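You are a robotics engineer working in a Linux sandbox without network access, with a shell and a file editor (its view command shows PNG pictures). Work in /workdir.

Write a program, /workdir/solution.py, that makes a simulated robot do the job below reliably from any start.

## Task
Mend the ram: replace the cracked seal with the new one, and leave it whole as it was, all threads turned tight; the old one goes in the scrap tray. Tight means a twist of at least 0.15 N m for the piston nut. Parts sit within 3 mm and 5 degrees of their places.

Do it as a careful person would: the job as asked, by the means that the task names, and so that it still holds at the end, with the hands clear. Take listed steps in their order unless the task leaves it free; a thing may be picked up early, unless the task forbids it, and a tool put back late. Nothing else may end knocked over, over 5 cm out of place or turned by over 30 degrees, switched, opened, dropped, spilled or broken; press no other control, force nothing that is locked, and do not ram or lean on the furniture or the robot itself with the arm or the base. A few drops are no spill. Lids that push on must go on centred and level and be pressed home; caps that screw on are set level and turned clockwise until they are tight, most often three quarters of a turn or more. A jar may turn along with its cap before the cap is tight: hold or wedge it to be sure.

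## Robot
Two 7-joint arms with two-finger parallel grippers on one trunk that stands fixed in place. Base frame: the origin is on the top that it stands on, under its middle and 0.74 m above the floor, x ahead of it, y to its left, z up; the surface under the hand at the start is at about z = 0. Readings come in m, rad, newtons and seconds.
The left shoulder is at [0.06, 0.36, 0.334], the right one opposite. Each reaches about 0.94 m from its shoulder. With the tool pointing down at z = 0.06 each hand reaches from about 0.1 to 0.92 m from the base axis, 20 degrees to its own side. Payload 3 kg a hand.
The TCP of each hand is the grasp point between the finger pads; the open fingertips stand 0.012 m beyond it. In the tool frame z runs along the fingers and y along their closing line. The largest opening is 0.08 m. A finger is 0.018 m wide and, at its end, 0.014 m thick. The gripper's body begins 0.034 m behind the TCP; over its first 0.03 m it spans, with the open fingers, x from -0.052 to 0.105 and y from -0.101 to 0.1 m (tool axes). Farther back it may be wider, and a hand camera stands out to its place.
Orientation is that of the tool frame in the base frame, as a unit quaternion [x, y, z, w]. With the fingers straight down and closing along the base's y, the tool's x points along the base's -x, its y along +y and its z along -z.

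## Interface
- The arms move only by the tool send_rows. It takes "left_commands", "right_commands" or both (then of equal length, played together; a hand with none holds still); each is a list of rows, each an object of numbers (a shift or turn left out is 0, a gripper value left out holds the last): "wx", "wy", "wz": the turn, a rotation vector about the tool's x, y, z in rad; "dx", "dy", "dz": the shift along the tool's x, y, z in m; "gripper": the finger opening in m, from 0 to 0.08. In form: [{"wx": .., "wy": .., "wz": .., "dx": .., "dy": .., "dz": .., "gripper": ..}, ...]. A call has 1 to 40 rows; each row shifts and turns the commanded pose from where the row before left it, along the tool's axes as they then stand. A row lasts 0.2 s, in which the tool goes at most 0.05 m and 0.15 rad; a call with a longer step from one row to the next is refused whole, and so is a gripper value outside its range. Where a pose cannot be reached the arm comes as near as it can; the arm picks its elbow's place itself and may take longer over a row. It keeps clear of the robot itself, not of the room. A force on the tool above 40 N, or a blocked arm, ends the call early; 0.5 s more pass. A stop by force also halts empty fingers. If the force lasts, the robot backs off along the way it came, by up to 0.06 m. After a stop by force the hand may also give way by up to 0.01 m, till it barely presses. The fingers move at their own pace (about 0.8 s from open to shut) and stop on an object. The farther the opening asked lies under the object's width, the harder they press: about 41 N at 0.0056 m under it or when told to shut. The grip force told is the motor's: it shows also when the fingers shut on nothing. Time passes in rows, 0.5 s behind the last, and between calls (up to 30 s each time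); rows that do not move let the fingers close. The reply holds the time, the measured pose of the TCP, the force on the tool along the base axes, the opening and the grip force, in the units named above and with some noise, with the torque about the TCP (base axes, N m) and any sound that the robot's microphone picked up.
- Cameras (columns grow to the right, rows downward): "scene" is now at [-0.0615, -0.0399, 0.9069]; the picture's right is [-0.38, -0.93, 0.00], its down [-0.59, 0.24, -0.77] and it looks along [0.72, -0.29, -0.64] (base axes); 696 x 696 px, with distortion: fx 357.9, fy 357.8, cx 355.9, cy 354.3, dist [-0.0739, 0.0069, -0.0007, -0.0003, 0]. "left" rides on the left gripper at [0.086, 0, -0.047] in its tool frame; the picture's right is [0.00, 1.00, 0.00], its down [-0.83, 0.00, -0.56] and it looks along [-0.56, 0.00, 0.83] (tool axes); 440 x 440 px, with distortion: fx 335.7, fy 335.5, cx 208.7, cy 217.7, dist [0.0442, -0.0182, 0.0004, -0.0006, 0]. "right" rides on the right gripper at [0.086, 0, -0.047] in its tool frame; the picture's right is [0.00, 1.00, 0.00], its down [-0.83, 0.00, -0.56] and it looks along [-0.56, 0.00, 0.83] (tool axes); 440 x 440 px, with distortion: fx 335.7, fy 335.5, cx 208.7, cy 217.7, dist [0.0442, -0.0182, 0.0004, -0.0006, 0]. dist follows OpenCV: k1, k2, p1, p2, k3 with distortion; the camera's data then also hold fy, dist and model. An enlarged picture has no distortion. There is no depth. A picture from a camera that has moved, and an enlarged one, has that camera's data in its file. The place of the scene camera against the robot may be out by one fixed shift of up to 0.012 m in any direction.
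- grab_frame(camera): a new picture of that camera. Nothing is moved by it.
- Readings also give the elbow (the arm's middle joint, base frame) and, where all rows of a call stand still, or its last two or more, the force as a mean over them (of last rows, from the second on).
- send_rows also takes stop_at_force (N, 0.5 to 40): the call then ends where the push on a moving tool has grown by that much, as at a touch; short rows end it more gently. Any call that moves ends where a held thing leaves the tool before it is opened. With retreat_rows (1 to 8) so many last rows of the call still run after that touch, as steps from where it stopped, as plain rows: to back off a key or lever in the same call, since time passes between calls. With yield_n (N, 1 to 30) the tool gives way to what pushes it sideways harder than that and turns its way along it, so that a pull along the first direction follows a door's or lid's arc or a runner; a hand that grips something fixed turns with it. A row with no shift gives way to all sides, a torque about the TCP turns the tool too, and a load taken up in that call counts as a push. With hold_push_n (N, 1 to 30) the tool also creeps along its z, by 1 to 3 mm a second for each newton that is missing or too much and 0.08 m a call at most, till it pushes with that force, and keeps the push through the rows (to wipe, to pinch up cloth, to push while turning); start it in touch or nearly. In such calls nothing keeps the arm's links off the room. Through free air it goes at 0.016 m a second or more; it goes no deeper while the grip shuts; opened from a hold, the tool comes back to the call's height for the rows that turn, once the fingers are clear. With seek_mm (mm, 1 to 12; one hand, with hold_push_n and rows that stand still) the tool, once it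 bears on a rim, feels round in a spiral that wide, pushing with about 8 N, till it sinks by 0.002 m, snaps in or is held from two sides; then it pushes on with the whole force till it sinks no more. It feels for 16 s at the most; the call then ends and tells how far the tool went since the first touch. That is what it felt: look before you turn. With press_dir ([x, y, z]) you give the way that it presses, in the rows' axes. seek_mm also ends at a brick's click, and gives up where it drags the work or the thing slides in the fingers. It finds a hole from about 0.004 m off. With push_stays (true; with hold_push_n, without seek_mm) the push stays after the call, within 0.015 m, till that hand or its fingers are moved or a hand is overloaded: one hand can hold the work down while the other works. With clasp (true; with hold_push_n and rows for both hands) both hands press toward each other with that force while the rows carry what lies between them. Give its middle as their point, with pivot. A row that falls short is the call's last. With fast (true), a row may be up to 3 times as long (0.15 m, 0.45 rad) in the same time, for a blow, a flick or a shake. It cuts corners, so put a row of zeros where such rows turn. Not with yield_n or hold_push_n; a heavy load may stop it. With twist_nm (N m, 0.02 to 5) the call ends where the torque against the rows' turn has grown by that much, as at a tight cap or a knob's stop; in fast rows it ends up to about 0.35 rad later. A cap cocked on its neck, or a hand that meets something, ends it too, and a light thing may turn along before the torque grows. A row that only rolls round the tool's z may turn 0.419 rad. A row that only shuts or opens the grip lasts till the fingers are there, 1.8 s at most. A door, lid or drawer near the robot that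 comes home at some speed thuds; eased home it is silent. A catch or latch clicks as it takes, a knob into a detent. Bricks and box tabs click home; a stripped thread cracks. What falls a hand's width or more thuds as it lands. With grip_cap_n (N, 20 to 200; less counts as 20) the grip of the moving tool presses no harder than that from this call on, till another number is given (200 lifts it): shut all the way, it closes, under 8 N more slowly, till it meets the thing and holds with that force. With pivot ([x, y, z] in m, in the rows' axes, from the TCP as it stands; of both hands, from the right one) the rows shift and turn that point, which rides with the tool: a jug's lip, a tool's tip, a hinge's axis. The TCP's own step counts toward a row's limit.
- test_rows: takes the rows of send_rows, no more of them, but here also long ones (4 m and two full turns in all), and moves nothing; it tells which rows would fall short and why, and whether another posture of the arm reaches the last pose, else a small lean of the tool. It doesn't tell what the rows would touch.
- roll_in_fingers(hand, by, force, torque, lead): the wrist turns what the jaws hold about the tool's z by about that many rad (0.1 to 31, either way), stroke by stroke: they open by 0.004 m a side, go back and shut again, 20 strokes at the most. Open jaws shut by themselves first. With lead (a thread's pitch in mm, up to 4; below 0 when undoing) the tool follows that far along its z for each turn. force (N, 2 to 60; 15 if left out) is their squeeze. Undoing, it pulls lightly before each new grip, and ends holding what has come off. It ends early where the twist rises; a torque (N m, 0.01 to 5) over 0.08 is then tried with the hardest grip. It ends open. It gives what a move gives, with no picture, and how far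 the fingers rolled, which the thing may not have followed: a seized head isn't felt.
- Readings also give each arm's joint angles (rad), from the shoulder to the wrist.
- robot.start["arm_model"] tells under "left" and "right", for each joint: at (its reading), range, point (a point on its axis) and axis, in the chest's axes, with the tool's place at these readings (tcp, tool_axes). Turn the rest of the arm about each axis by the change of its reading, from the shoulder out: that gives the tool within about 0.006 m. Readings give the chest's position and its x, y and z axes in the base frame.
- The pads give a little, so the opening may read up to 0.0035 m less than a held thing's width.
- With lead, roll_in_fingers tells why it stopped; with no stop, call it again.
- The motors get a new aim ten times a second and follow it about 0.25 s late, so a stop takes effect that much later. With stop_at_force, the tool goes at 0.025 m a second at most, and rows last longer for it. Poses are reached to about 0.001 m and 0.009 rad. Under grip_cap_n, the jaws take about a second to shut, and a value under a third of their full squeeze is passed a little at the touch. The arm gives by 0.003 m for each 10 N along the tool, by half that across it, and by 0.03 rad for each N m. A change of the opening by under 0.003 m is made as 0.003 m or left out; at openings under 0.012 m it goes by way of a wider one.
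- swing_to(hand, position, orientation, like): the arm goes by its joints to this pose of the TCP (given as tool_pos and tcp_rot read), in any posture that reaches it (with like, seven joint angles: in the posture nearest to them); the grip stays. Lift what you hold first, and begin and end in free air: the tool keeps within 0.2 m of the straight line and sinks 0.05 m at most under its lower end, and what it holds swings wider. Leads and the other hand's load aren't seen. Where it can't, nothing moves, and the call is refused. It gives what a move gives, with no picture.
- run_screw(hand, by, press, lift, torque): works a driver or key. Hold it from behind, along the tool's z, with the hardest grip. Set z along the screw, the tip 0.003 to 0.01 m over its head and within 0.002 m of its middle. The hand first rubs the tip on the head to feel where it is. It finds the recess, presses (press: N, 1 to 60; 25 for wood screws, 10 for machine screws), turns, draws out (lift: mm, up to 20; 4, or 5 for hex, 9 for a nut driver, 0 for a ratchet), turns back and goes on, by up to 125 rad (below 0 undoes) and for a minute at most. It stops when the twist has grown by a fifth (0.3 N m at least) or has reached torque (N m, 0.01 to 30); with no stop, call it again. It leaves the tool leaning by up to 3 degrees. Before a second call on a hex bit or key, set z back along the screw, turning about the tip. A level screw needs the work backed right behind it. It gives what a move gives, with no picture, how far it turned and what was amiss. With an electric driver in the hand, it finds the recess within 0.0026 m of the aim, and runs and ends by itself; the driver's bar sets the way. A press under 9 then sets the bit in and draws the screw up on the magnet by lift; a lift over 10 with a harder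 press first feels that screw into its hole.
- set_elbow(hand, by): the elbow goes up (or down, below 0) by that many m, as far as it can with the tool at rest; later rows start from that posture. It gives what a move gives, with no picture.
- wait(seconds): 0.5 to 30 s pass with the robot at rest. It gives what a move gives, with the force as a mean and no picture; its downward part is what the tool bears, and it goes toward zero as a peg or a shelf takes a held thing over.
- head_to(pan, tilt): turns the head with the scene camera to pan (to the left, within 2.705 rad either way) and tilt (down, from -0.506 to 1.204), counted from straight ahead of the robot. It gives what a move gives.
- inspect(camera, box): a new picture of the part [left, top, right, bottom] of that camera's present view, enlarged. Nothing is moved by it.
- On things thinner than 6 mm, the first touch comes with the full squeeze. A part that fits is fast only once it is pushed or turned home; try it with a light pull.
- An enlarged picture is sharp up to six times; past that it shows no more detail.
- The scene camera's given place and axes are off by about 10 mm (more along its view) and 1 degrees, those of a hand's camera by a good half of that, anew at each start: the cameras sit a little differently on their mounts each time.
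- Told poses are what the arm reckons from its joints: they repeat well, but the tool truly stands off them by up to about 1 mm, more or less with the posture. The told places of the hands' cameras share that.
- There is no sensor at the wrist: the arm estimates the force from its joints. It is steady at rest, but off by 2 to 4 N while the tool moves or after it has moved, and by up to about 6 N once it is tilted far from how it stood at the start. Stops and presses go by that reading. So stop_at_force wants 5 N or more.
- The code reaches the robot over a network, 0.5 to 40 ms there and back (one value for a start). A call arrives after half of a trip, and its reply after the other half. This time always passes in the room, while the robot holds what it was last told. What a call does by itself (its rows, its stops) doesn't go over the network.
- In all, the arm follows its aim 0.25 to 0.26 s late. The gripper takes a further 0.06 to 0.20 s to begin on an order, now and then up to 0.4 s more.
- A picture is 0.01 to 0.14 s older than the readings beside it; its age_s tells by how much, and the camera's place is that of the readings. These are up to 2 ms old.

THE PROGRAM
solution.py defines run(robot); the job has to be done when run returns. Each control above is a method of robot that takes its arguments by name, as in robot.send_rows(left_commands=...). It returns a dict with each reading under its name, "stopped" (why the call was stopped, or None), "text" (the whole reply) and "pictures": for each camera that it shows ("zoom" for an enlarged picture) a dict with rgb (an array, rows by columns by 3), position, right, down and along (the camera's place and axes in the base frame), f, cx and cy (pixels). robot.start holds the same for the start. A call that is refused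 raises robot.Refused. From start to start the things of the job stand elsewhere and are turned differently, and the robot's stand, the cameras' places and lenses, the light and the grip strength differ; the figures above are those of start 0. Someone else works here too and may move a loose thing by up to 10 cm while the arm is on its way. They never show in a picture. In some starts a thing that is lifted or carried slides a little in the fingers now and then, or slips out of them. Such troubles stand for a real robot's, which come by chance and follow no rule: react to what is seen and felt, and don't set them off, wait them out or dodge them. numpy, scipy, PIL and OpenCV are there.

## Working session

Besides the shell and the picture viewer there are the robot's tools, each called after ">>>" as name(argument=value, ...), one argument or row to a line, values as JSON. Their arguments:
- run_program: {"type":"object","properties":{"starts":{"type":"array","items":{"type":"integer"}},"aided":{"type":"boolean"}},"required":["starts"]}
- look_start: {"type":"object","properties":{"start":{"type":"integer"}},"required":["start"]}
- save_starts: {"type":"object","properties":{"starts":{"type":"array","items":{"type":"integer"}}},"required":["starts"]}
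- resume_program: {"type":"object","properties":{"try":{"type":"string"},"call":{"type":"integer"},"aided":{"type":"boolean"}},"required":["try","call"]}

Start 0 reads:
time: 0.0
left_tool_pos: [0.6275, 0.1371, 0.3952]
left_tcp_rot: [0.0, 1.0, 0.0, 0.0]
left_contact_force: [0.1, 0.1, 0.2]
left_wrist_torque: [-0.01, 0.01, 0.0]
left_opening: 0.08
left_grasp_force: 0.0
left_joint angles: [0.3, 0.155, 0.08, 1.707, -0.014, 1.279, 0.382]
left_elbow: [0.182, 0.315, 0.6342]
right_tool_pos: [0.5439, -0.3455, 0.3905]
right_tcp_rot: [0.0, 1.0, 0.0, 0.0]
right_contact_force: [0.0, -0.1, -0.1]
right_wrist_torque: [0.0, 0.0, 0.0]
right_opening: 0.08
right_grasp_force: 0.1
right_joint angles: [0.024, -0.229, 0.005, 2.173, 0.002, 1.197, 0.028]
right_elbow: [0.068, -0.359, 0.6609]
chest position: [0.0001, 0.0001, 0.3343]
chest axes: [[1.0, -0.0002, 0.0], [0.0002, 1.0, 0.0], [0.0, 0.0, 1.0]]
head pan, tilt: [-0.384, 0.688]
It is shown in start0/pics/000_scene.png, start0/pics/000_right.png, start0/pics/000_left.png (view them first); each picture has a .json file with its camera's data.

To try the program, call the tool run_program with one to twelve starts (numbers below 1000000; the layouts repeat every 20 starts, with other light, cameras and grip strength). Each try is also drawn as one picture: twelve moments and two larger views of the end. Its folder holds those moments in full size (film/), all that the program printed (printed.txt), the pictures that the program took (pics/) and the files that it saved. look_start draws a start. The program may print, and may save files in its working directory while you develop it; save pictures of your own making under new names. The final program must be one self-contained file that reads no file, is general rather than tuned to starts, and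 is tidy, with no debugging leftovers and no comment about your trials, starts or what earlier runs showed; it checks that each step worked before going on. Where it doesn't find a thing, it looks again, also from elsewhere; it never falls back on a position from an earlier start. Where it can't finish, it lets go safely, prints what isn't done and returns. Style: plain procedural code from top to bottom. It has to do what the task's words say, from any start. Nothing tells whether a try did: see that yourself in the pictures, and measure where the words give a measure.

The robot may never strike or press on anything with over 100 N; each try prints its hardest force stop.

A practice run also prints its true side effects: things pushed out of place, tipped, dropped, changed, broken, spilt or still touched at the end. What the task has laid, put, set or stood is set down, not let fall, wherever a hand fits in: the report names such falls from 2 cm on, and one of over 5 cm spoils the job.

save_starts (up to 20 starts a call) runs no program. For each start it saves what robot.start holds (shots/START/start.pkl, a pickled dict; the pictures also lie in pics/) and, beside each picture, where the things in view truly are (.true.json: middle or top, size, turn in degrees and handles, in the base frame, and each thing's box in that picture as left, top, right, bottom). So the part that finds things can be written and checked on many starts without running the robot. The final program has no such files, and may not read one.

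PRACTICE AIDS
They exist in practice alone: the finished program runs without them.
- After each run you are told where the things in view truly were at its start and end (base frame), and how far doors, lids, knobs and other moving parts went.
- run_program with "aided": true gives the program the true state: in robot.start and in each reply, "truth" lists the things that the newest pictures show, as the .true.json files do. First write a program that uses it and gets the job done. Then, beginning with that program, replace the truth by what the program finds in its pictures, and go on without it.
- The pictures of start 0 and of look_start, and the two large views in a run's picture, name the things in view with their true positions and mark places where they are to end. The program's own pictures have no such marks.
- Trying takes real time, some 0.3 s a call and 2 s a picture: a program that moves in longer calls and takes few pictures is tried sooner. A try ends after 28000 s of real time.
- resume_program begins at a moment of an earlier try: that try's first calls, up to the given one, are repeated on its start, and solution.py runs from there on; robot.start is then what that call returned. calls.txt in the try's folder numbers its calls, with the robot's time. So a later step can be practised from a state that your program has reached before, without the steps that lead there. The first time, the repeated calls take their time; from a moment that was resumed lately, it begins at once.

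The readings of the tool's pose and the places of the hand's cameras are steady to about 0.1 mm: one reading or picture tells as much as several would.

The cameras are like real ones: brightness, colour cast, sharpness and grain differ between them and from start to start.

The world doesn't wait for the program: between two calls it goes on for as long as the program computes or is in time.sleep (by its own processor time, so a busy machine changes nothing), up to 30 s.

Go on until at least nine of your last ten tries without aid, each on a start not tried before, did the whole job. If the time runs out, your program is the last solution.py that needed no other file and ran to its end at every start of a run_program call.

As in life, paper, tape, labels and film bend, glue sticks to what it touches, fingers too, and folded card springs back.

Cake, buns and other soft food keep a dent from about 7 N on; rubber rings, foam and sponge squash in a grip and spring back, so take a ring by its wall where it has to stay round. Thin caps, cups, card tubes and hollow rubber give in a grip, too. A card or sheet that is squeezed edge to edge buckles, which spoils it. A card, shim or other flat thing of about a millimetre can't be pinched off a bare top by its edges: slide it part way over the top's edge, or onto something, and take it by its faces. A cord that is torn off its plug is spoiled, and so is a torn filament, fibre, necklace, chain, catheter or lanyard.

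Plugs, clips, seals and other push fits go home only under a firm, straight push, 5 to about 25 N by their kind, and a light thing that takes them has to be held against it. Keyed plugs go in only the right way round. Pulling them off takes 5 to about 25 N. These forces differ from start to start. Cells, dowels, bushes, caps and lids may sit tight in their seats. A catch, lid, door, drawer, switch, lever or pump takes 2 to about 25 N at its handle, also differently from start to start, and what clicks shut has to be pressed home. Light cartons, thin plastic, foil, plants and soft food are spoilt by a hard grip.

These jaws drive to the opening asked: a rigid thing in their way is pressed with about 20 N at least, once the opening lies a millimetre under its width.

```bash
cd /workdir; ls -laR . | head -50; for f in start0/pics/*.json; do echo $f; cat $f; echo; done
```

```text
.:
total 16
drwxr-xr-x  4 agent agent 4096 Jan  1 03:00 .
drwxr-xr-x 22 root  root  4096 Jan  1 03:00 ..
drwxr-xr-x  2 agent agent 4096 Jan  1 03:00 pics
drwxr-xr-x  3 agent agent 4096 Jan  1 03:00 start0

./pics:
total 8
drwxr-xr-x 2 agent agent 4096 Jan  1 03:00 .
drwxr-xr-x 4 agent agent 4096 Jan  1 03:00 ..

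./start0:
total 12
drwxr-xr-x 3 agent agent 4096 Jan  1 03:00 .
drwxr-xr-x 4 agent agent 4096 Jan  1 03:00 ..
drwxr-xr-x 2 agent agent 4096 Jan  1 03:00 pics

./start0/pics:
total 1076
drwxr-xr-x 2 agent agent   4096 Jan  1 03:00 .
drwxr-xr-x 3 agent agent   4096 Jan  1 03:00 ..
-rw-r--r-- 1 agent agent    273 Jan  1  1970 000_left.json
-rw-r--r-- 1 agent agent 245532 Jan  1  1970 000_left.png
-rw-r--r-- 1 agent agent    275 Jan  1  1970 000_right.json
-rw-r--r-- 1 agent agent 184940 Jan  1  1970 000_right.png
-rw-r--r-- 1 agent agent    280 Jan  1  1970 000_scene.json
-rw-r--r-- 1 agent agent 646234 Jan  1  1970 000_scene.png
start0/pics/000_left.json
{"position": [0.5407, 0.1373, 0.4435], "right": [0.0025, 1.0, 0.0003], "down": [0.827, -0.0022, 0.5623], "along": [0.5623, -0.0012, -0.827], "f": 335.7, "cx": 208.7, "cy": 217.7, "fy": 335.5, "dist": [0.0442, -0.0182, 0.0004, -0.0006, 0], "model": "radial", "age_s": 0.029}
start0/pics/000_right.json
{"position": [0.4574, -0.3449, 0.4382], "right": [0.0018, 1.0, 0.0009], "down": [0.8273, -0.002, 0.5619], "along": [0.5619, -0.0003, -0.8273], "f": 335.7, "cx": 208.7, "cy": 217.7, "fy": 335.5, "dist": [0.0442, -0.0182, 0.0004, -0.0006, 0], "model": "radial", "age_s": 0.035}
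start0/pics/000_scene.json
{"position": [-0.0615, -0.0399, 0.9069], "right": [-0.3752, -0.9269, 0.0], "down": [-0.589, 0.2384, -0.7722], "along": [0.7158, -0.2898, -0.6354], "f": 357.9, "cx": 355.9, "cy": 354.3, "fy": 357.8, "dist": [-0.0739, 0.0069, -0.0007, -0.0003, 0], "model": "radial", "age_s": 0.035}
```

View /workdir/start0/pics/000_scene.png

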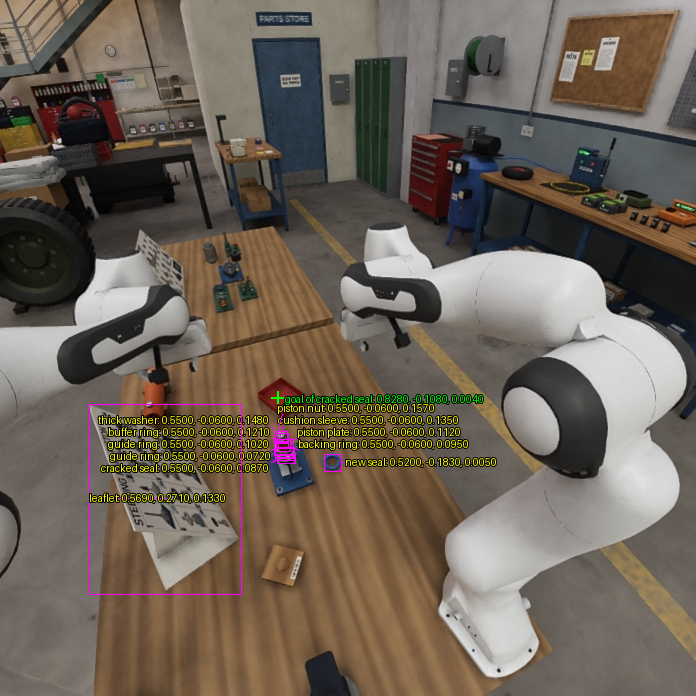

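View /workdir/start0/pics/000_right.png

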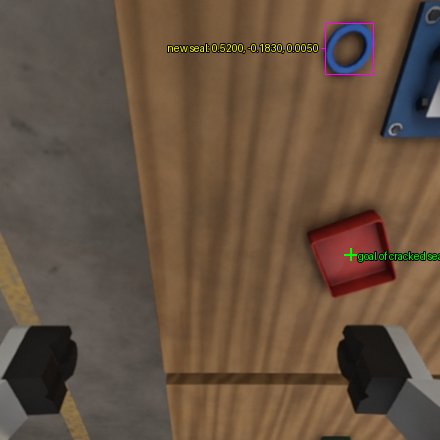

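View /workdir/start0/pics/000_left.png

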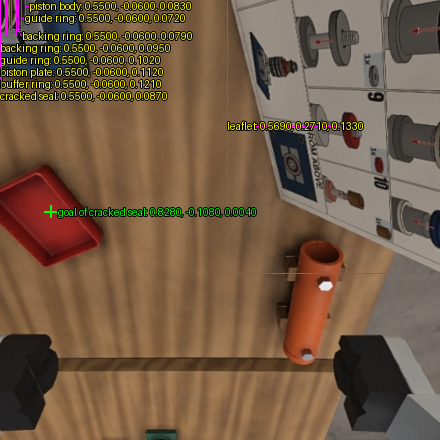

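>>> save_starts(
  starts=[0,1,2,3,4,5,6,7,8,9,10,11,12,13,14,15,16,17,18,19],
)

```text
shots/0: start.pkl, pics/000_scene.true.json, pics/000_right.true.json, pics/000_left.true.json
shots/1: start.pkl, pics/000_scene.true.json, pics/000_right.true.json, pics/000_left.true.json
shots/2: start.pkl, pics/000_scene.true.json, pics/000_right.true.json, pics/000_left.true.json
shots/3: start.pkl, pics/000_scene.true.json, pics/000_right.true.json, pics/000_left.true.json
shots/4: start.pkl, pics/000_scene.true.json, pics/000_right.true.json, pics/000_left.true.json
shots/5: start.pkl, pics/000_scene.true.json, pics/000_right.true.json, pics/000_left.true.json
shots/6: start.pkl, pics/000_scene.true.json, pics/000_right.true.json, pics/000_left.true.json
shots/7: start.pkl, pics/000_scene.true.json, pics/000_right.true.json, pics/000_left.true.json
shots/8: start.pkl, pics/000_scene.true.json, pics/000_right.true.json, pics/000_left.true.json
shots/9: start.pkl, pics/000_scene.true.json, pics/000_right.true.json, pics/000_left.true.json
shots/10: start.pkl, pics/000_scene.true.json, pics/000_right.true.json, pics/000_left.true.json
shots/11: start.pkl, pics/000_scene.true.json, pics/000_right.true.json, pics/000_left.true.json
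shots/12: start.pkl, pics/000_scene.true.json, pics/000_right.true.json, pics/000_left.true.json
shots/13: start.pkl, pics/000_scene.true.json, pics/000_right.true.json, pics/000_left.true.json
shots/14: start.pkl, pics/000_scene.true.json, pics/000_right.true.json, pics/000_left.true.json
shots/15: start.pkl, pics/000_scene.true.json, pics/000_right.true.json, pics/000_left.true.json
shots/16: start.pkl, pics/000_scene.true.json, pics/000_right.true.json, pics/000_left.true.json
shots/17: start.pkl, pics/000_scene.true.json, pics/000_right.true.json, pics/000_left.true.json
shots/18: start.pkl, pics/000_scene.true.json, pics/000_right.true.json, pics/000_left.true.json
shots/19: start.pkl, pics/000_scene.true.json, pics/000_right.true.json, pics/000_left.true.json
```

```bash
cd /workdir; ls -R shots | head -30; cat shots/0/pics/*scene*.true.json; nproc; free -g; python3 -c "import sys,cv2,scipy,numpy;print(sys.version,cv2.__version__,scipy.__version__,numpy.__version__)"; pip list 2>/dev/null
```

```text
shots:
0
1
10
11
12
13
14
15
16
17
18
19
2
3
4
5
6
7
8
9

shots/0:
pics
start.pkl

shots/0/pics:
000_left.json
000_left.png
000_left.true.json
{"time_s": 0.0, "things": [{"name": "piston body", "centre": [0.55, -0.06, 0.083], "size": [0.049, 0.049, 0.046], "yaw": 0.0, "tilt": 0, "foot_top_z": [0.06, 0.107]}, {"name": "guide ring", "centre": [0.55, -0.06, 0.072], "size": [0.05, 0.05, 0.008], "yaw": 0.0, "tilt": 0, "foot_top_z": [0.068, 0.076], "box": [277, 454, 295, 463]}, {"name": "backing ring", "centre": [0.55, -0.06, 0.079], "size": [0.051, 0.051, 0.006], "yaw": 0.0, "tilt": 0, "foot_top_z": [0.076, 0.082]}, {"name": "new seal", "centre": [0.52, -0.183, 0.005], "size": [0.051, 0.051, 0.01], "yaw": -76.0, "tilt": 0, "foot_top_z": [0.0, 0.01], "box": [324, 454, 341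, 471]}, {"name": "backing ring", "centre": [0.55, -0.06, 0.095], "size": [0.051, 0.051, 0.006], "yaw": 0.0, "tilt": 0, "foot_top_z": [0.092, 0.098], "box": [275, 448, 294, 458]}, {"name": "guide ring", "centre": [0.55, -0.06, 0.102], "size": [0.05, 0.05, 0.008], "yaw": 0.0, "tilt": 0, "foot_top_z": [0.098, 0.106], "box": [275, 448, 293, 457]}, {"name": "piston plate", "centre": [0.55, -0.06, 0.112], "size": [0.049, 0.049, 0.01], "yaw": 0.0, "tilt": 0, "foot_top_z": [0.107, 0.117], "box": [274, 439, 293, 455]}, {"name": "buffer ring", "centre": [0.55, -0.06, 0.121], "size": [0.038, 0.038, 0.009], "yaw": 0.0, "tilt": 0, "foot_top_z": [0.116, 0.125], "box": [276, 439, 290, 451]}, {"name": "cushion sleeve", "centre": [0.55, -0.06, 0.135], "size": [0.026, 0.026, 0.02], "yaw": 0.0, "tilt": 0, "foot_top_z": [0.125, 0.145], "box": [278, 441, 288, 447]}, {"name": "thick washer", "centre": [0.55, -0.06, 0.148], "size": [0.032, 0.032, 0.005], "yaw": 0.0, "tilt": 0, "foot_top_z": [0.145, 0.15], "box": [275, 433, 288, 443]}, {"name": "piston nut", "centre": [0.55, -0.06, 0.157], "size": [0.025, 0.025, 0.014], "yaw": 0.0, "tilt": 0, "foot_top_z": [0.15, 0.164], "box": [277, 431, 287, 442]}, {"name": "cracked seal", "centre": [0.55, -0.06, 0.087], "size": [0.051, 0.051, 0.01], "yaw": 0.0, "tilt": 0, "foot_top_z": [0.082, 0.092], "box": [275, 447, 294, 460]}, {"name": "ram scrap", "top": [0.828, -0.108, 0.004], "size": [0.134, 0.104], "yaw": 26.0}, {"name": "leaflet", "centre": [0.569, 0.271, 0.133], "size": [0.42, 0.193, 0.265], "yaw": 18.0, "tilt": 0, "foot_top_z": [0.0, 0.265], "box": [89, 404, 241, 594]}]}2
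               total        used        free      shared  buff/cache   available
Mem:               3           0           3           0           0           3
Swap:              0           0           0
3.13.15 (main, Aug  5 2026, 12:25:43) [GCC 15.3.0] 4.12.0 1.16.1 2.3.5
```

```bash
cd /workdir; cat > /tmp/a.py <<'E'
import json,pickle,glob
for s in range(20):
    print('---',s)
    d=pickle.load(open(f'shots/{s}/start.pkl','rb'))
    print(d['left_tool_pos'],d['right_tool_pos'],d['head pan, tilt'],d['pictures']['scene']['position'])
    seen={}
    for c in ['scene','left','right']:
        t=json.load(open(f'shots/{s}/pics/000_{c}.true.json'))
        for th in t['things']:
            k=(th['name'],tuple(th.get('centre',th.get('top'))))
            seen[k]=th
    for k,th in sorted(seen.items(),key=lambda kv:kv[0][1][2]):
        print('  ',th['name'],th.get('centre',th.get('top')),th['size'],th['yaw'],th.get('foot_top_z'))
d=pickle.load(open(f'shots/0/start.pkl','rb'))
for k,v in d.items():
    if k!='pictures': print(k,':',v)
print({k:(v if k!='rgb' else v.shape) for k,v in d['pictures']['left'].items()})
E
python3 /tmp/a.py
```

```text
--- 0
[0.6275, 0.1371, 0.3952] [0.5439, -0.3455, 0.3905] [-0.384, 0.688] [-0.0615 -0.0399  0.9069]
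   ram scrap [0.828, -0.108, 0.004] [0.134, 0.104] 26.0 None
   new seal [0.52, -0.183, 0.005] [0.051, 0.051, 0.01] -76.0 [0.0, 0.01]
   guide ring [0.55, -0.06, 0.072] [0.05, 0.05, 0.008] 0.0 [0.068, 0.076]
   backing ring [0.55, -0.06, 0.079] [0.051, 0.051, 0.006] 0.0 [0.076, 0.082]
   piston body [0.55, -0.06, 0.083] [0.049, 0.049, 0.046] 0.0 [0.06, 0.107]
   cracked seal [0.55, -0.06, 0.087] [0.051, 0.051, 0.01] 0.0 [0.082, 0.092]
   backing ring [0.55, -0.06, 0.095] [0.051, 0.051, 0.006] 0.0 [0.092, 0.098]
   guide ring [0.55, -0.06, 0.102] [0.05, 0.05, 0.008] 0.0 [0.098, 0.106]
   piston plate [0.55, -0.06, 0.112] [0.049, 0.049, 0.01] 0.0 [0.107, 0.117]
   buffer ring [0.55, -0.06, 0.121] [0.038, 0.038, 0.009] 0.0 [0.116, 0.125]
   leaflet [0.569, 0.271, 0.133] [0.42, 0.193, 0.265] 18.0 [0.0, 0.265]
   cushion sleeve [0.55, -0.06, 0.135] [0.026, 0.026, 0.02] 0.0 [0.125, 0.145]
   thick washer [0.55, -0.06, 0.148] [0.032, 0.032, 0.005] 0.0 [0.145, 0.15]
   piston nut [0.55, -0.06, 0.157] [0.025, 0.025, 0.014] 0.0 [0.15, 0.164]
--- 1
[0.4786, -0.0797, 0.3993] [0.3951, -0.4506, 0.444] [-0.578, 0.965] [-0.0868 -0.0476  0.88  ]
   ram scrap [0.345, -0.538, 0.004] [0.134, 0.104] -103.0 None
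   seal block [0.295, -0.016, 0.008] [0.08, 0.08, 0.016] -76.0 [0.0, 0.016]
   new seal [0.349, -0.018, 0.013] [0.051, 0.051, 0.01] 162.0 [-0.003, 0.029]
   scrap tray [0.345, -0.538, 0.016] [0.14, 0.11, 0.032] -103.0 [0.0, 0.032]
   guide ring [0.29, -0.2, 0.072] [0.05, 0.05, 0.008] -90.0 [0.068, 0.076]
   cracked seal [0.29, -0.2, 0.087] [0.051, 0.051, 0.01] -90.0 [0.082, 0.092]
   guide ring [0.29, -0.2, 0.102] [0.05, 0.05, 0.008] -90.0 [0.098, 0.106]
   piston plate [0.29, -0.2, 0.112] [0.049, 0.049, 0.01] -90.0 [0.107, 0.117]
   buffer ring [0.29, -0.2, 0.121] [0.038, 0.038, 0.009] -90.0 [0.116, 0.125]
   leaflet [0.605, -0.112, 0.133] [0.42, 0.193, 0.265] -81.0 [0.0, 0.265]
   thick washer [0.29, -0.2, 0.148] [0.032, 0.032, 0.005] -90.0 [0.145, 0.15]
   piston nut [0.29, -0.2, 0.157] [0.025, 0.025, 0.014] -90.0 [0.15, 0.164]
--- 2
[0.5383, 0.1021, 0.4234] [0.4251, -0.297, 0.4555] [-0.222, 1.066] [-0.0835 -0.0172  0.8716]
   ram scrap [0.282, -0.245, 0.004] [0.134, 0.104] -78.0 None
   new seal [0.294, 0.126, 0.005] [0.051, 0.051, 0.01] 64.0 [0.0, 0.01]
   guide ring [0.29, 0.0, 0.072] [0.05, 0.05, 0.008] -90.0 [0.068, 0.076]
   cracked seal [0.29, 0.0, 0.087] [0.051, 0.051, 0.01] -90.0 [0.082, 0.092]
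   backing ring [0.29, 0.0, 0.095] [0.051, 0.051, 0.006] -90.0 [0.092, 0.098]
   guide ring [0.29, 0.0, 0.102] [0.05, 0.05, 0.008] -90.0 [0.098, 0.106]
   piston plate [0.29, 0.0, 0.112] [0.049, 0.049, 0.01] -90.0 [0.107, 0.117]
   buffer ring [0.29, 0.0, 0.121] [0.038, 0.038, 0.009] -90.0 [0.116, 0.125]
   leaflet [0.615, 0.118, 0.133] [0.42, 0.193, 0.265] -88.0 [0.0, 0.265]
   cushion sleeve [0.29, 0.0, 0.135] [0.026, 0.026, 0.02] -90.0 [0.125, 0.145]
   thick washer [0.29, 0.0, 0.148] [0.032, 0.032, 0.005] -90.0 [0.145, 0.15]
   piston nut [0.29, 0.0, 0.157] [0.025, 0.025, 0.014] -90.0 [0.15, 0.164]
--- 3
[0.48, -0.0687, 0.4496] [0.3903, -0.4943, 0.3791] [-0.562, 1.114] [-0.0973 -0.0394  0.8679]
   ram scrap [0.274, -0.544, 0.004] [0.134, 0.104] -85.0 None
   new seal [0.259, 0.074, 0.013] [0.051, 0.051, 0.01] 70.0 [-0.003, 0.028]
   scrap tray [0.274, -0.544, 0.016] [0.14, 0.11, 0.032] -85.0 [0.0, 0.032]
   cracked seal [0.29, -0.2, 0.087] [0.051, 0.051, 0.01] -90.0 [0.082, 0.092]
   guide ring [0.29, -0.2, 0.102] [0.05, 0.05, 0.008] -90.0 [0.098, 0.106]
   piston plate [0.29, -0.2, 0.112] [0.049, 0.049, 0.01] -90.0 [0.107, 0.117]
   buffer ring [0.29, -0.2, 0.121] [0.038, 0.038, 0.009] -90.0 [0.116, 0.125]
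   leaflet [0.546, -0.072, 0.133] [0.42, 0.193, 0.265] -83.0 [0.0, 0.265]
   thick washer [0.29, -0.2, 0.148] [0.032, 0.032, 0.005] -90.0 [0.145, 0.15]
   piston nut [0.29, -0.2, 0.157] [0.025, 0.025, 0.014] -90.0 [0.15, 0.164]
--- 4
[0.4851, -0.0065, 0.4445] [0.4498, -0.5325, 0.3636] [-0.763, 1.049] [-0.1021 -0.0554  0.873 ]
   ram scrap [0.392, -0.535, 0.004] [0.134, 0.104] -48.0 None
   new seal [0.054, -0.139, 0.016] [0.051, 0.051, 0.01] -122.0 [-0.003, 0.034]
   scrap tray [0.392, -0.535, 0.016] [0.14, 0.11, 0.032] -48.0 [0.0, 0.032]
   cracked seal [0.276, -0.219, 0.087] [0.051, 0.051, 0.01] -45.0 [0.082, 0.092]
   guide ring [0.276, -0.219, 0.102] [0.05, 0.05, 0.008] -45.0 [0.098, 0.106]
   piston plate [0.276, -0.219, 0.112] [0.049, 0.049, 0.01] -45.0 [0.107, 0.117]
   buffer ring [0.276, -0.219, 0.121] [0.038, 0.038, 0.009] -45.0 [0.116, 0.125]
   leaflet [0.428, -0.026, 0.133] [0.42, 0.193, 0.265] -58.0 [0.0, 0.265]
   cushion sleeve [0.276, -0.219, 0.135] [0.026, 0.026, 0.02] -45.0 [0.125, 0.145]
   thick washer [0.276, -0.219, 0.148] [0.032, 0.032, 0.005] -45.0 [0.145, 0.15]
   piston nut [0.276, -0.219, 0.157] [0.025, 0.025, 0.014] -45.0 [0.15, 0.164]
--- 5
[0.4821, -0.0581, 0.3879] [0.3039, -0.4264, 0.4265] [-0.55, 1.023] [-0.0897 -0.043   0.8751]
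   ram scrap [0.407, -0.482, 0.004] [0.134, 0.104] -66.0 None
   new seal [0.354, -0.066, 0.005] [0.051, 0.051, 0.01] -140.0 [0.0, 0.01]
   scrap tray [0.407, -0.482, 0.016] [0.14, 0.11, 0.032] -66.0 [0.0, 0.032]
   guide ring [0.29, -0.2, 0.072] [0.05, 0.05, 0.008] -90.0 [0.068, 0.076]
   backing ring [0.29, -0.2, 0.079] [0.051, 0.051, 0.006] -90.0 [0.076, 0.082]
   piston body [0.29, -0.2, 0.083] [0.049, 0.049, 0.046] -90.0 [0.06, 0.107]
   cracked seal [0.29, -0.2, 0.087] [0.051, 0.051, 0.01] -90.0 [0.082, 0.092]
   backing ring [0.29, -0.2, 0.095] [0.051, 0.051, 0.006] -90.0 [0.092, 0.098]
   guide ring [0.29, -0.2, 0.102] [0.05, 0.05, 0.008] -90.0 [0.098, 0.106]
   piston plate [0.29, -0.2, 0.112] [0.049, 0.049, 0.01] -90.0 [0.107, 0.117]
   buffer ring [0.29, -0.2, 0.121] [0.038, 0.038, 0.009] -90.0 [0.116, 0.125]
   leaflet [0.59, -0.112, 0.133] [0.42, 0.193, 0.265] -85.0 [0.0, 0.265]
   cushion sleeve [0.29, -0.2, 0.135] [0.026, 0.026, 0.02] -90.0 [0.125, 0.145]
   thick washer [0.29, -0.2, 0.148] [0.032, 0.032, 0.005] -90.0 [0.145, 0.15]
   piston nut [0.29, -0.2, 0.157] [0.025, 0.025, 0.014] -90.0 [0.15, 0.164]
--- 6
[0.6732, 0.1533, 0.3928] [0.5652, -0.3642, 0.359] [-0.175, 0.923] [-0.0709 -0.0158  0.8837]
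   ram scrap [0.794, -0.205, 0.004] [0.134, 0.104] -20.0 None
   seal block [0.389, -0.22, 0.008] [0.08, 0.08, 0.016] -30.0 [0.0, 0.016]
   new seal [0.609, -0.008, 0.015] [0.051, 0.051, 0.01] -148.0 [-0.004, 0.035]
   scrap tray [0.794, -0.205, 0.016] [0.14, 0.11, 0.032] -20.0 [0.0, 0.032]
   guide ring [0.55, -0.06, 0.072] [0.05, 0.05, 0.008] 0.0 [0.068, 0.076]
   piston body [0.55, -0.06, 0.083] [0.049, 0.049, 0.046] 0.0 [0.06, 0.107]
   cracked seal [0.55, -0.06, 0.087] [0.051, 0.051, 0.01] 0.0 [0.082, 0.092]
   backing ring [0.55, -0.06, 0.095] [0.051, 0.051, 0.006] 0.0 [0.092, 0.098]
   guide ring [0.55, -0.06, 0.102] [0.05, 0.05, 0.008] 0.0 [0.098, 0.106]
   piston plate [0.55, -0.06, 0.112] [0.049, 0.049, 0.01] 0.0 [0.107, 0.117]
   buffer ring [0.55, -0.06, 0.121] [0.038, 0.038, 0.009] 0.0 [0.116, 0.125]
   leaflet [0.562, 0.226, 0.133] [0.42, 0.193, 0.265] -18.0 [0.0, 0.265]
   cushion sleeve [0.55, -0.06, 0.135] [0.026, 0.026, 0.02] 0.0 [0.125, 0.145]
   thick washer [0.55, -0.06, 0.148] [0.032, 0.032, 0.005] 0.0 [0.145, 0.15]
   piston nut [0.55, -0.06, 0.157] [0.025, 0.025, 0.014] 0.0 [0.15, 0.164]
--- 7
[0.4087, -0.0391, 0.4565] [0.3659, -0.492, 0.377] [-0.414, 1.15] [-0.0954 -0.0284  0.8653]
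   ram scrap [0.276, -0.37, 0.004] [0.134, 0.104] -123.0 None
   new seal [0.172, -0.012, 0.016] [0.051, 0.051, 0.01] -97.0 [-0.002, 0.034]
   scrap tray [0.276, -0.37, 0.016] [0.14, 0.11, 0.032] -123.0 [0.0, 0.032]
   ram tube [0.56, -0.59, 0.049] [0.073, 0.062, 0.24] 0.0 [0.012, 0.085]
   cracked seal [0.19, -0.15, 0.087] [0.051, 0.051, 0.01] -90.0 [0.082, 0.092]
   guide ring [0.19, -0.15, 0.102] [0.05, 0.05, 0.008] -90.0 [0.098, 0.106]
   piston plate [0.19, -0.15, 0.112] [0.049, 0.049, 0.01] -90.0 [0.107, 0.117]
   buffer ring [0.19, -0.15, 0.121] [0.038, 0.038, 0.009] -90.0 [0.116, 0.125]
   leaflet [0.546, -0.188, 0.133] [0.42, 0.193, 0.265] -99.0 [0.0, 0.265]
   thick washer [0.19, -0.15, 0.148] [0.032, 0.032, 0.005] -90.0 [0.145, 0.15]
   piston nut [0.19, -0.15, 0.157] [0.025, 0.025, 0.014] -90.0 [0.15, 0.164]
--- 8
[0.4757, -0.0951, 0.3648] [0.4538, -0.5242, 0.3494] [-0.298, 1.011] [-0.0802 -0.0245  0.8762]
   ram scrap [0.56, -0.454, 0.004] [0.134, 0.104] -54.0 None
   new seal [0.298, -0.079, 0.005] [0.051, 0.051, 0.01] 129.0 [0.0, 0.01]
   scrap tray [0.56, -0.454, 0.016] [0.14, 0.11, 0.032] -54.0 [0.0, 0.032]
   cracked seal [0.276, -0.219, 0.087] [0.051, 0.051, 0.01] -45.0 [0.082, 0.092]
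   guide ring [0.276, -0.219, 0.102] [0.05, 0.05, 0.008] -45.0 [0.098, 0.106]
   piston plate [0.276, -0.219, 0.112] [0.049, 0.049, 0.01] -45.0 [0.107, 0.117]
   buffer ring [0.276, -0.219, 0.121] [0.038, 0.038, 0.009] -45.0 [0.116, 0.125]
   leaflet [0.48, 0.045, 0.133] [0.42, 0.193, 0.265] -38.0 [0.0, 0.265]
   thick washer [0.276, -0.219, 0.148] [0.032, 0.032, 0.005] -45.0 [0.145, 0.15]
   piston nut [0.276, -0.219, 0.157] [0.025, 0.025, 0.014] -45.0 [0.15, 0.164]
--- 9
[0.5668, -0.0026, 0.3819] [0.3871, -0.408, 0.3499] [-0.442, 1.068] [-0.0892 -0.0334  0.8714]
   ram scrap [0.336, -0.391, 0.004] [0.134, 0.104] -55.0 None
   new seal [0.374, -0.245, 0.005] [0.051, 0.051, 0.01] 160.0 [0.0, 0.01]
   scrap tray [0.336, -0.391, 0.016] [0.14, 0.11, 0.032] -55.0 [0.0, 0.032]
   guide ring [0.29, -0.2, 0.072] [0.05, 0.05, 0.008] -90.0 [0.068, 0.076]
   piston body [0.29, -0.2, 0.083] [0.049, 0.049, 0.046] -90.0 [0.06, 0.107]
   cracked seal [0.29, -0.2, 0.087] [0.051, 0.051, 0.01] -90.0 [0.082, 0.092]
   backing ring [0.29, -0.2, 0.095] [0.051, 0.051, 0.006] -90.0 [0.092, 0.098]
   guide ring [0.29, -0.2, 0.102] [0.05, 0.05, 0.008] -90.0 [0.098, 0.106]
   piston plate [0.29, -0.2, 0.112] [0.049, 0.049, 0.01] -90.0 [0.107, 0.117]
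   buffer ring [0.29, -0.2, 0.121] [0.038, 0.038, 0.009] -90.0 [0.116, 0.125]
   leaflet [0.554, -0.237, 0.133] [0.42, 0.193, 0.265] -91.0 [0.0, 0.265]
   cushion sleeve [0.29, -0.2, 0.135] [0.026, 0.026, 0.02] -90.0 [0.125, 0.145]
   thick washer [0.29, -0.2, 0.148] [0.032, 0.032, 0.005] -90.0 [0.145, 0.15]
   piston nut [0.29, -0.2, 0.157] [0.025, 0.025, 0.014] -90.0 [0.15, 0.164]
--- 10
[0.4757, -0.0944, 0.3877] [0.3686, -0.4659, 0.4023] [-0.445, 1.084] [-0.0905 -0.0331  0.8703]
   ram scrap [0.393, -0.555, 0.004] [0.134, 0.104] -119.0 None
   seal block [0.283, -0.031, 0.008] [0.08, 0.08, 0.016] -103.0 [0.0, 0.016]
   new seal [0.246, 0.005, 0.014] [0.051, 0.051, 0.01] 107.0 [-0.004, 0.031]
   scrap tray [0.393, -0.555, 0.016] [0.14, 0.11, 0.032] -119.0 [0.0, 0.032]
   guide ring [0.29, -0.2, 0.072] [0.05, 0.05, 0.008] -90.0 [0.068, 0.076]
   cracked seal [0.29, -0.2, 0.087] [0.051, 0.051, 0.01] -90.0 [0.082, 0.092]
   backing ring [0.29, -0.2, 0.095] [0.051, 0.051, 0.006] -90.0 [0.092, 0.098]
   guide ring [0.29, -0.2, 0.102] [0.05, 0.05, 0.008] -90.0 [0.098, 0.106]
   piston plate [0.29, -0.2, 0.112] [0.049, 0.049, 0.01] -90.0 [0.107, 0.117]
   buffer ring [0.29, -0.2, 0.121] [0.038, 0.038, 0.009] -90.0 [0.116, 0.125]
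   leaflet [0.508, -0.026, 0.133] [0.42, 0.193, 0.265] -94.0 [0.0, 0.265]
   cushion sleeve [0.29, -0.2, 0.135] [0.026, 0.026, 0.02] -90.0 [0.125, 0.145]
   thick washer [0.29, -0.2, 0.148] [0.032, 0.032, 0.005] -90.0 [0.145, 0.15]
   piston nut [0.29, -0.2, 0.157] [0.025, 0.025, 0.014] -90.0 [0.15, 0.164]
--- 11
[0.4803, -0.0707, 0.408] [0.3654, -0.3766, 0.434] [-0.302, 1.101] [-0.0882 -0.0225  0.8688]
   ram scrap [0.434, -0.341, 0.004] [0.134, 0.104] -15.0 None
   new seal [0.131, -0.006, 0.015] [0.051, 0.051, 0.01] 128.0 [-0.002, 0.032]
   scrap tray [0.434, -0.341, 0.016] [0.14, 0.11, 0.032] -15.0 [0.0, 0.032]
   guide ring [0.276, -0.148, 0.072] [0.05, 0.05, 0.008] -45.0 [0.068, 0.076]
   backing ring [0.276, -0.148, 0.079] [0.051, 0.051, 0.006] -45.0 [0.076, 0.082]
   piston body [0.276, -0.148, 0.083] [0.049, 0.049, 0.046] -45.0 [0.06, 0.107]
   cracked seal [0.276, -0.148, 0.087] [0.051, 0.051, 0.01] -45.0 [0.082, 0.092]
   backing ring [0.276, -0.148, 0.095] [0.051, 0.051, 0.006] -45.0 [0.092, 0.098]
   guide ring [0.276, -0.148, 0.102] [0.05, 0.05, 0.008] -45.0 [0.098, 0.106]
   piston plate [0.276, -0.148, 0.112] [0.049, 0.049, 0.01] -45.0 [0.107, 0.117]
   buffer ring [0.276, -0.148, 0.121] [0.038, 0.038, 0.009] -45.0 [0.116, 0.125]
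   leaflet [0.433, 0.038, 0.133] [0.42, 0.193, 0.265] -26.0 [0.0, 0.265]
   cushion sleeve [0.276, -0.148, 0.135] [0.026, 0.026, 0.02] -45.0 [0.125, 0.145]
   thick washer [0.276, -0.148, 0.148] [0.032, 0.032, 0.005] -45.0 [0.145, 0.15]
   piston nut [0.276, -0.148, 0.157] [0.025, 0.025, 0.014] -45.0 [0.15, 0.164]
--- 12
[0.5598, 0.1111, 0.3626] [0.4504, -0.2485, 0.3886] [-0.386, 0.925] [-0.0762 -0.0339  0.8835]
   ram scrap [0.878, -0.137, 0.004] [0.134, 0.104] 0.0 None
   new seal [0.558, -0.199, 0.005] [0.051, 0.051, 0.01] 169.0 [0.0, 0.01]
   guide ring [0.55, -0.06, 0.072] [0.05, 0.05, 0.008] 0.0 [0.068, 0.076]
   backing ring [0.55, -0.06, 0.079] [0.051, 0.051, 0.006] 0.0 [0.076, 0.082]
   piston body [0.55, -0.06, 0.083] [0.049, 0.049, 0.046] 0.0 [0.06, 0.107]
   cracked seal [0.55, -0.06, 0.087] [0.051, 0.051, 0.01] 0.0 [0.082, 0.092]
   backing ring [0.55, -0.06, 0.095] [0.051, 0.051, 0.006] 0.0 [0.092, 0.098]
   guide ring [0.55, -0.06, 0.102] [0.05, 0.05, 0.008] 0.0 [0.098, 0.106]
   piston plate [0.55, -0.06, 0.112] [0.049, 0.049, 0.01] 0.0 [0.107, 0.117]
   buffer ring [0.55, -0.06, 0.121] [0.038, 0.038, 0.009] 0.0 [0.116, 0.125]
   leaflet [0.424, 0.242, 0.133] [0.42, 0.193, 0.265] 17.0 [0.0, 0.265]
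   cushion sleeve [0.55, -0.06, 0.135] [0.026, 0.026, 0.02] 0.0 [0.125, 0.145]
   thick washer [0.55, -0.06, 0.148] [0.032, 0.032, 0.005] 0.0 [0.145, 0.15]
   piston nut [0.55, -0.06, 0.157] [0.025, 0.025, 0.014] 0.0 [0.15, 0.164]
--- 13
[0.511, 0.1382, 0.3562] [0.4934, -0.2519, 0.421] [0.248, 0.824] [-0.0651  0.024   0.893 ]
   ram scrap [0.765, -0.039, 0.004] [0.134, 0.104] 39.0 None
   seal block [0.302, 0.046, 0.008] [0.08, 0.08, 0.016] 27.0 [0.0, 0.016]
   new seal [0.467, -0.046, 0.014] [0.051, 0.051, 0.01] -32.0 [-0.004, 0.032]
   guide ring [0.55, -0.06, 0.072] [0.05, 0.05, 0.008] 0.0 [0.068, 0.076]
   backing ring [0.55, -0.06, 0.079] [0.051, 0.051, 0.006] 0.0 [0.076, 0.082]
   piston body [0.55, -0.06, 0.083] [0.049, 0.049, 0.046] 0.0 [0.06, 0.107]
   cracked seal [0.55, -0.06, 0.087] [0.051, 0.051, 0.01] 0.0 [0.082, 0.092]
   backing ring [0.55, -0.06, 0.095] [0.051, 0.051, 0.006] 0.0 [0.092, 0.098]
   guide ring [0.55, -0.06, 0.102] [0.05, 0.05, 0.008] 0.0 [0.098, 0.106]
   piston plate [0.55, -0.06, 0.112] [0.049, 0.049, 0.01] 0.0 [0.107, 0.117]
   buffer ring [0.55, -0.06, 0.121] [0.038, 0.038, 0.009] 0.0 [0.116, 0.125]
   leaflet [0.393, 0.273, 0.133] [0.42, 0.193, 0.265] 0.0 [0.0, 0.265]
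   cushion sleeve [0.55, -0.06, 0.135] [0.026, 0.026, 0.02] 0.0 [0.125, 0.145]
   thick washer [0.55, -0.06, 0.148] [0.032, 0.032, 0.005] 0.0 [0.145, 0.15]
   piston nut [0.55, -0.06, 0.157] [0.025, 0.025, 0.014] 0.0 [0.15, 0.164]
--- 14
[0.4836, -0.0419, 0.4169] [0.43, -0.5158, 0.4273] [-0.347, 1.131] [-0.0919 -0.0247  0.8667]
   ram scrap [0.499, -0.397, 0.004] [0.134, 0.104] -52.0 None
   new seal [0.077, -0.1, 0.014] [0.051, 0.051, 0.01] -2.0 [-0.004, 0.032]
   scrap tray [0.499, -0.397, 0.016] [0.14, 0.11, 0.032] -52.0 [0.0, 0.032]
   cracked seal [0.276, -0.148, 0.087] [0.051, 0.051, 0.01] -45.0 [0.082, 0.092]
   guide ring [0.276, -0.148, 0.102] [0.05, 0.05, 0.008] -45.0 [0.098, 0.106]
   piston plate [0.276, -0.148, 0.112] [0.049, 0.049, 0.01] -45.0 [0.107, 0.117]
   buffer ring [0.276, -0.148, 0.121] [0.038, 0.038, 0.009] -45.0 [0.116, 0.125]
   leaflet [0.385, 0.148, 0.133] [0.42, 0.193, 0.265] -37.0 [0.0, 0.265]
   cushion sleeve [0.276, -0.148, 0.135] [0.026, 0.026, 0.02] -45.0 [0.125, 0.145]
   thick washer [0.276, -0.148, 0.148] [0.032, 0.032, 0.005] -45.0 [0.145, 0.15]
   piston nut [0.276, -0.148, 0.157] [0.025, 0.025, 0.014] -45.0 [0.15, 0.164]
--- 15
[0.5557, 0.1366, 0.3664] [0.5361, -0.2904, 0.4421] [-0.11, 0.915] [-0.0693 -0.01    0.8845]
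   ram scrap [0.823, -0.002, 0.004] [0.134, 0.104] -29.0 None
   new seal [0.447, -0.028, 0.005] [0.051, 0.051, 0.01] 3.0 [0.0, 0.01]
   guide ring [0.55, -0.06, 0.072] [0.05, 0.05, 0.008] 0.0 [0.068, 0.076]
   backing ring [0.55, -0.06, 0.079] [0.051, 0.051, 0.006] 0.0 [0.076, 0.082]
   piston body [0.55, -0.06, 0.083] [0.049, 0.049, 0.046] 0.0 [0.06, 0.107]
   cracked seal [0.55, -0.06, 0.087] [0.051, 0.051, 0.01] 0.0 [0.082, 0.092]
   backing ring [0.55, -0.06, 0.095] [0.051, 0.051, 0.006] 0.0 [0.092, 0.098]
   guide ring [0.55, -0.06, 0.102] [0.05, 0.05, 0.008] 0.0 [0.098, 0.106]
   piston plate [0.55, -0.06, 0.112] [0.049, 0.049, 0.01] 0.0 [0.107, 0.117]
   buffer ring [0.55, -0.06, 0.121] [0.038, 0.038, 0.009] 0.0 [0.116, 0.125]
   leaflet [0.475, 0.172, 0.133] [0.42, 0.193, 0.265] 10.0 [0.0, 0.265]
   cushion sleeve [0.55, -0.06, 0.135] [0.026, 0.026, 0.02] 0.0 [0.125, 0.145]
   thick washer [0.55, -0.06, 0.148] [0.032, 0.032, 0.005] 0.0 [0.145, 0.15]
   piston nut [0.55, -0.06, 0.157] [0.025, 0.025, 0.014] 0.0 [0.15, 0.164]
--- 16
[0.5775, -0.0069, 0.4014] [0.3546, -0.481, 0.4179] [-0.222, 1.201] [-0.0959 -0.0144  0.8619]
   ram scrap [0.357, -0.368, 0.004] [0.134, 0.104] -48.0 None
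   new seal [0.171, 0.009, 0.013] [0.051, 0.051, 0.01] -69.0 [-0.001, 0.027]
   scrap tray [0.357, -0.368, 0.016] [0.14, 0.11, 0.032] -48.0 [0.0, 0.032]
   guide ring [0.276, -0.148, 0.072] [0.05, 0.05, 0.008] -45.0 [0.068, 0.076]
   piston body [0.276, -0.148, 0.083] [0.049, 0.049, 0.046] -45.0 [0.06, 0.107]
   cracked seal [0.276, -0.148, 0.087] [0.051, 0.051, 0.01] -45.0 [0.082, 0.092]
   backing ring [0.276, -0.148, 0.095] [0.051, 0.051, 0.006] -45.0 [0.092, 0.098]
   guide ring [0.276, -0.148, 0.102] [0.05, 0.05, 0.008] -45.0 [0.098, 0.106]
   piston plate [0.276, -0.148, 0.112] [0.049, 0.049, 0.01] -45.0 [0.107, 0.117]
   buffer ring [0.276, -0.148, 0.121] [0.038, 0.038, 0.009] -45.0 [0.116, 0.125]
   leaflet [0.4, 0.089, 0.133] [0.42, 0.193, 0.265] -32.0 [0.0, 0.265]
   cushion sleeve [0.276, -0.148, 0.135] [0.026, 0.026, 0.02] -45.0 [0.125, 0.145]
   thick washer [0.276, -0.148, 0.148] [0.032, 0.032, 0.005] -45.0 [0.145, 0.15]
   piston nut [0.276, -0.148, 0.157] [0.025, 0.025, 0.014] -45.0 [0.15, 0.164]
--- 17
[0.4817, -0.058, 0.3649] [0.4322, -0.4566, 0.4063] [-0.503, 1.112] [-0.0949 -0.0358  0.8681]
   ram scrap [0.355, -0.476, 0.004] [0.134, 0.104] -12.0 None
   new seal [0.154, -0.076, 0.013] [0.051, 0.051, 0.01] -59.0 [-0.004, 0.029]
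   scrap tray [0.355, -0.476, 0.016] [0.14, 0.11, 0.032] -12.0 [0.0, 0.032]
   cracked seal [0.276, -0.219, 0.087] [0.051, 0.051, 0.01] -45.0 [0.082, 0.092]
   guide ring [0.276, -0.219, 0.102] [0.05, 0.05, 0.008] -45.0 [0.098, 0.106]
   piston plate [0.276, -0.219, 0.112] [0.049, 0.049, 0.01] -45.0 [0.107, 0.117]
   buffer ring [0.276, -0.219, 0.121] [0.038, 0.038, 0.009] -45.0 [0.116, 0.125]
   leaflet [0.425, -0.005, 0.133] [0.42, 0.193, 0.265] -29.0 [0.0, 0.265]
   thick washer [0.276, -0.219, 0.148] [0.032, 0.032, 0.005] -45.0 [0.145, 0.15]
   piston nut [0.276, -0.219, 0.157] [0.025, 0.025, 0.014] -45.0 [0.15, 0.164]
--- 18
[0.5556, 0.3403, 0.4034] [0.519, -0.0708, 0.3923] [0.049, 1.117] [-0.0863  0.0036  0.8677]
   ram scrap [0.173, -0.146, 0.004] [0.134, 0.104] -70.0 None
   new seal [0.397, 0.284, 0.012] [0.051, 0.051, 0.01] 90.0 [-0.003, 0.027]
   guide ring [0.29, 0.1, 0.072] [0.05, 0.05, 0.008] -90.0 [0.068, 0.076]
   cracked seal [0.29, 0.1, 0.087] [0.051, 0.051, 0.01] -90.0 [0.082, 0.092]
   backing ring [0.29, 0.1, 0.095] [0.051, 0.051, 0.006] -90.0 [0.092, 0.098]
   guide ring [0.29, 0.1, 0.102] [0.05, 0.05, 0.008] -90.0 [0.098, 0.106]
   piston plate [0.29, 0.1, 0.112] [0.049, 0.049, 0.01] -90.0 [0.107, 0.117]
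   buffer ring [0.29, 0.1, 0.121] [0.038, 0.038, 0.009] -90.0 [0.116, 0.125]
   leaflet [0.606, 0.061, 0.133] [0.42, 0.193, 0.265] -89.0 [0.0, 0.265]
   cushion sleeve [0.29, 0.1, 0.135] [0.026, 0.026, 0.02] -90.0 [0.125, 0.145]
   thick washer [0.29, 0.1, 0.148] [0.032, 0.032, 0.005] -90.0 [0.145, 0.15]
   piston nut [0.29, 0.1, 0.157] [0.025, 0.025, 0.014] -90.0 [0.15, 0.164]
--- 19
[0.4999, 0.1469, 0.4281] [0.5171, -0.3142, 0.4122] [-0.257, 1.04] [-0.0819 -0.0206  0.8736]
   ram scrap [0.814, -0.135, 0.004] [0.134, 0.104] -35.0 None
   new seal [0.474, 0.031, 0.005] [0.051, 0.051, 0.01] 92.0 [0.0, 0.01]
   guide ring [0.55, -0.06, 0.072] [0.05, 0.05, 0.008] 0.0 [0.068, 0.076]
   backing ring [0.55, -0.06, 0.079] [0.051, 0.051, 0.006] 0.0 [0.076, 0.082]
   piston body [0.55, -0.06, 0.083] [0.049, 0.049, 0.046] 0.0 [0.06, 0.107]
   cracked seal [0.55, -0.06, 0.087] [0.051, 0.051, 0.01] 0.0 [0.082, 0.092]
   backing ring [0.55, -0.06, 0.095] [0.051, 0.051, 0.006] 0.0 [0.092, 0.098]
   guide ring [0.55, -0.06, 0.102] [0.05, 0.05, 0.008] 0.0 [0.098, 0.106]
   piston plate [0.55, -0.06, 0.112] [0.049, 0.049, 0.01] 0.0 [0.107, 0.117]
   buffer ring [0.55, -0.06, 0.121] [0.038, 0.038, 0.009] 0.0 [0.116, 0.125]
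   leaflet [0.394, 0.204, 0.133] [0.42, 0.193, 0.265] 1.0 [0.0, 0.265]
   cushion sleeve [0.55, -0.06, 0.135] [0.026, 0.026, 0.02] 0.0 [0.125, 0.145]
   thick washer [0.55, -0.06, 0.148] [0.032, 0.032, 0.005] 0.0 [0.145, 0.15]
   piston nut [0.55, -0.06, 0.157] [0.025, 0.025, 0.014] 0.0 [0.15, 0.164]
stopped : None
text : time: 0.0
left_tool_pos: [0.6275, 0.1371, 0.3952]
left_tcp_rot: [0.0, 1.0, 0.0, 0.0]
left_contact_force: [0.1, 0.1, 0.2]
left_wrist_torque: [-0.01, 0.01, 0.0]
left_opening: 0.08
left_grasp_force: 0.0
left_joint angles: [0.3, 0.155, 0.08, 1.707, -0.014, 1.279, 0.382]
left_elbow: [0.182, 0.315, 0.6342]
right_tool_pos: [0.5439, -0.3455, 0.3905]
right_tcp_rot: [0.0, 1.0, 0.0, 0.0]
right_contact_force: [0.0, -0.1, -0.1]
right_wrist_torque: [0.0, 0.0, 0.0]
right_opening: 0.08
right_grasp_force: 0.1
right_joint angles: [0.024, -0.229, 0.005, 2.173, 0.002, 1.197, 0.028]
right_elbow: [0.068, -0.359, 0.6609]
chest position: [0.0001, 0.0001, 0.3343]
chest axes: [[1.0, -0.0002, 0.0], [0.0002, 1.0, 0.0], [0.0, 0.0, 1.0]]
head pan, tilt: [-0.384, 0.688]
time : 0.0
left_tool_pos : [0.6275, 0.1371, 0.3952]
left_tcp_rot : [0.0, 1.0, 0.0, 0.0]
left_contact_force : [0.1, 0.1, 0.2]
left_wrist_torque : [-0.01, 0.01, 0.0]
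left_opening : 0.08
left_grasp_force : 0.0
left_joint angles : [0.3, 0.155, 0.08, 1.707, -0.014, 1.279, 0.382]
left_elbow : [0.182, 0.315, 0.6342]
right_tool_pos : [0.5439, -0.3455, 0.3905]
right_tcp_rot : [0.0, 1.0, 0.0, 0.0]
right_contact_force : [0.0, -0.1, -0.1]
right_wrist_torque : [0.0, 0.0, 0.0]
right_opening : 0.08
right_grasp_force : 0.1
right_joint angles : [0.024, -0.229, 0.005, 2.173, 0.002, 1.197, 0.028]
right_elbow : [0.068, -0.359, 0.6609]
chest position : [0.0001, 0.0001, 0.3343]
chest axes : [[1.0, -0.0002, 0.0], [0.0002, 1.0, 0.0], [0.0, 0.0, 1.0]]
head pan, tilt : [-0.384, 0.688]
arm_model : {'left': {'at': [0.3002, 0.15533, 0.07976, 1.70711, -0.01309, 1.27933, 0.38275], 'range': [[-2.86234, 2.86234], [-1.72788, 1.72788], [-2.86234, 2.86234], [0.10472, 3.03687], [-2.86234, 2.86234], [-0.57596, 3.12414], [-3.64774, 2.07694]], 'point': [[0.06, 0.36, 0.0], [0.06, 0.36, 0.0], [0.1067, 0.3455, 0.3122], [0.1824, 0.3153, 0.2995], [0.546, 0.1701, 0.2683], [0.546, 0.1701, 0.2683], [0.6277, 0.1372, 0.1613]], 'axis': [[0.0, 0.0, -1.0], [0.2956, 0.9553, 0.0], [-0.1478, 0.0457, -0.988], [0.3699, 0.929, -0.0123], [-0.8887, 0.3576, 0.287], [0.3734, 0.9277, 0.0002], [-0.0004, -0.0001, 1.0]], 'slides': [False, False, False, False, False, False, False], 'tcp': [0.6277, 0.1372, 0.0613], 'tool_axes': [[-1.0, -0.0001, -0.0004], [-0.0001, 1.0, 0.0001], [0.0004, 0.0001, -1.0]]}, 'right': {'at': [0.02461, -0.22951, 0.00489, 2.17311, 0.00209, 1.19782, 0.02775], 'range': [[-2.86234, 2.86234], [-1.72788, 1.72788], [-2.86234, 2.86234], [0.10472, 3.03687], [-2.86234, 2.86234], [-0.57596, 3.12414], [-3.64774, 2.07694]], 'point': [[0.06, -0.36, 0.0], [0.06, -0.36, 0.0], [-0.0118, -0.3618, 0.3078], [0.0685, -0.3594, 0.3265], [0.456, -0.3481, 0.2634], [0.456, -0.3481, 0.2634], [0.5439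, -0.3455, 0.1565]], 'axis': [[0.0, 0.0, 1.0], [-0.0246, 0.9997, 0.0], [-0.2273, -0.0056, 0.9738], [-0.0294, 0.9996, -0.0011], [0.9309, 0.0269, -0.3643], [-0.0286, 0.9996, 0.0008], [0.0001, 0.0008, -1.0]], 'slides': [False, False, False, False, False, False, False], 'tcp': [0.5439, -0.3454, 0.0565], 'tool_axes': [[-1.0, -0.0008, -0.0001], [-0.0008, 1.0, 0.0008], [0.0001, 0.0008, -1.0]]}}
{'position': array([0.5407, 0.1373, 0.4435]), 'right': array([2.5e-03, 1.0e+00, 3.0e-04]), 'down': array([ 0.827 , -0.0022,  0.5623]), 'along': array([ 0.5623, -0.0012, -0.827 ]), 'f': 335.7, 'cx': 208.7, 'cy': 217.7, 'fy': 335.5, 'dist': array([ 0.0442, -0.0182,  0.0004, -0.0006,  0.    ]), 'model': 'radial', 'age_s': 0.029, 'rgb': (440, 440, 3)}
```

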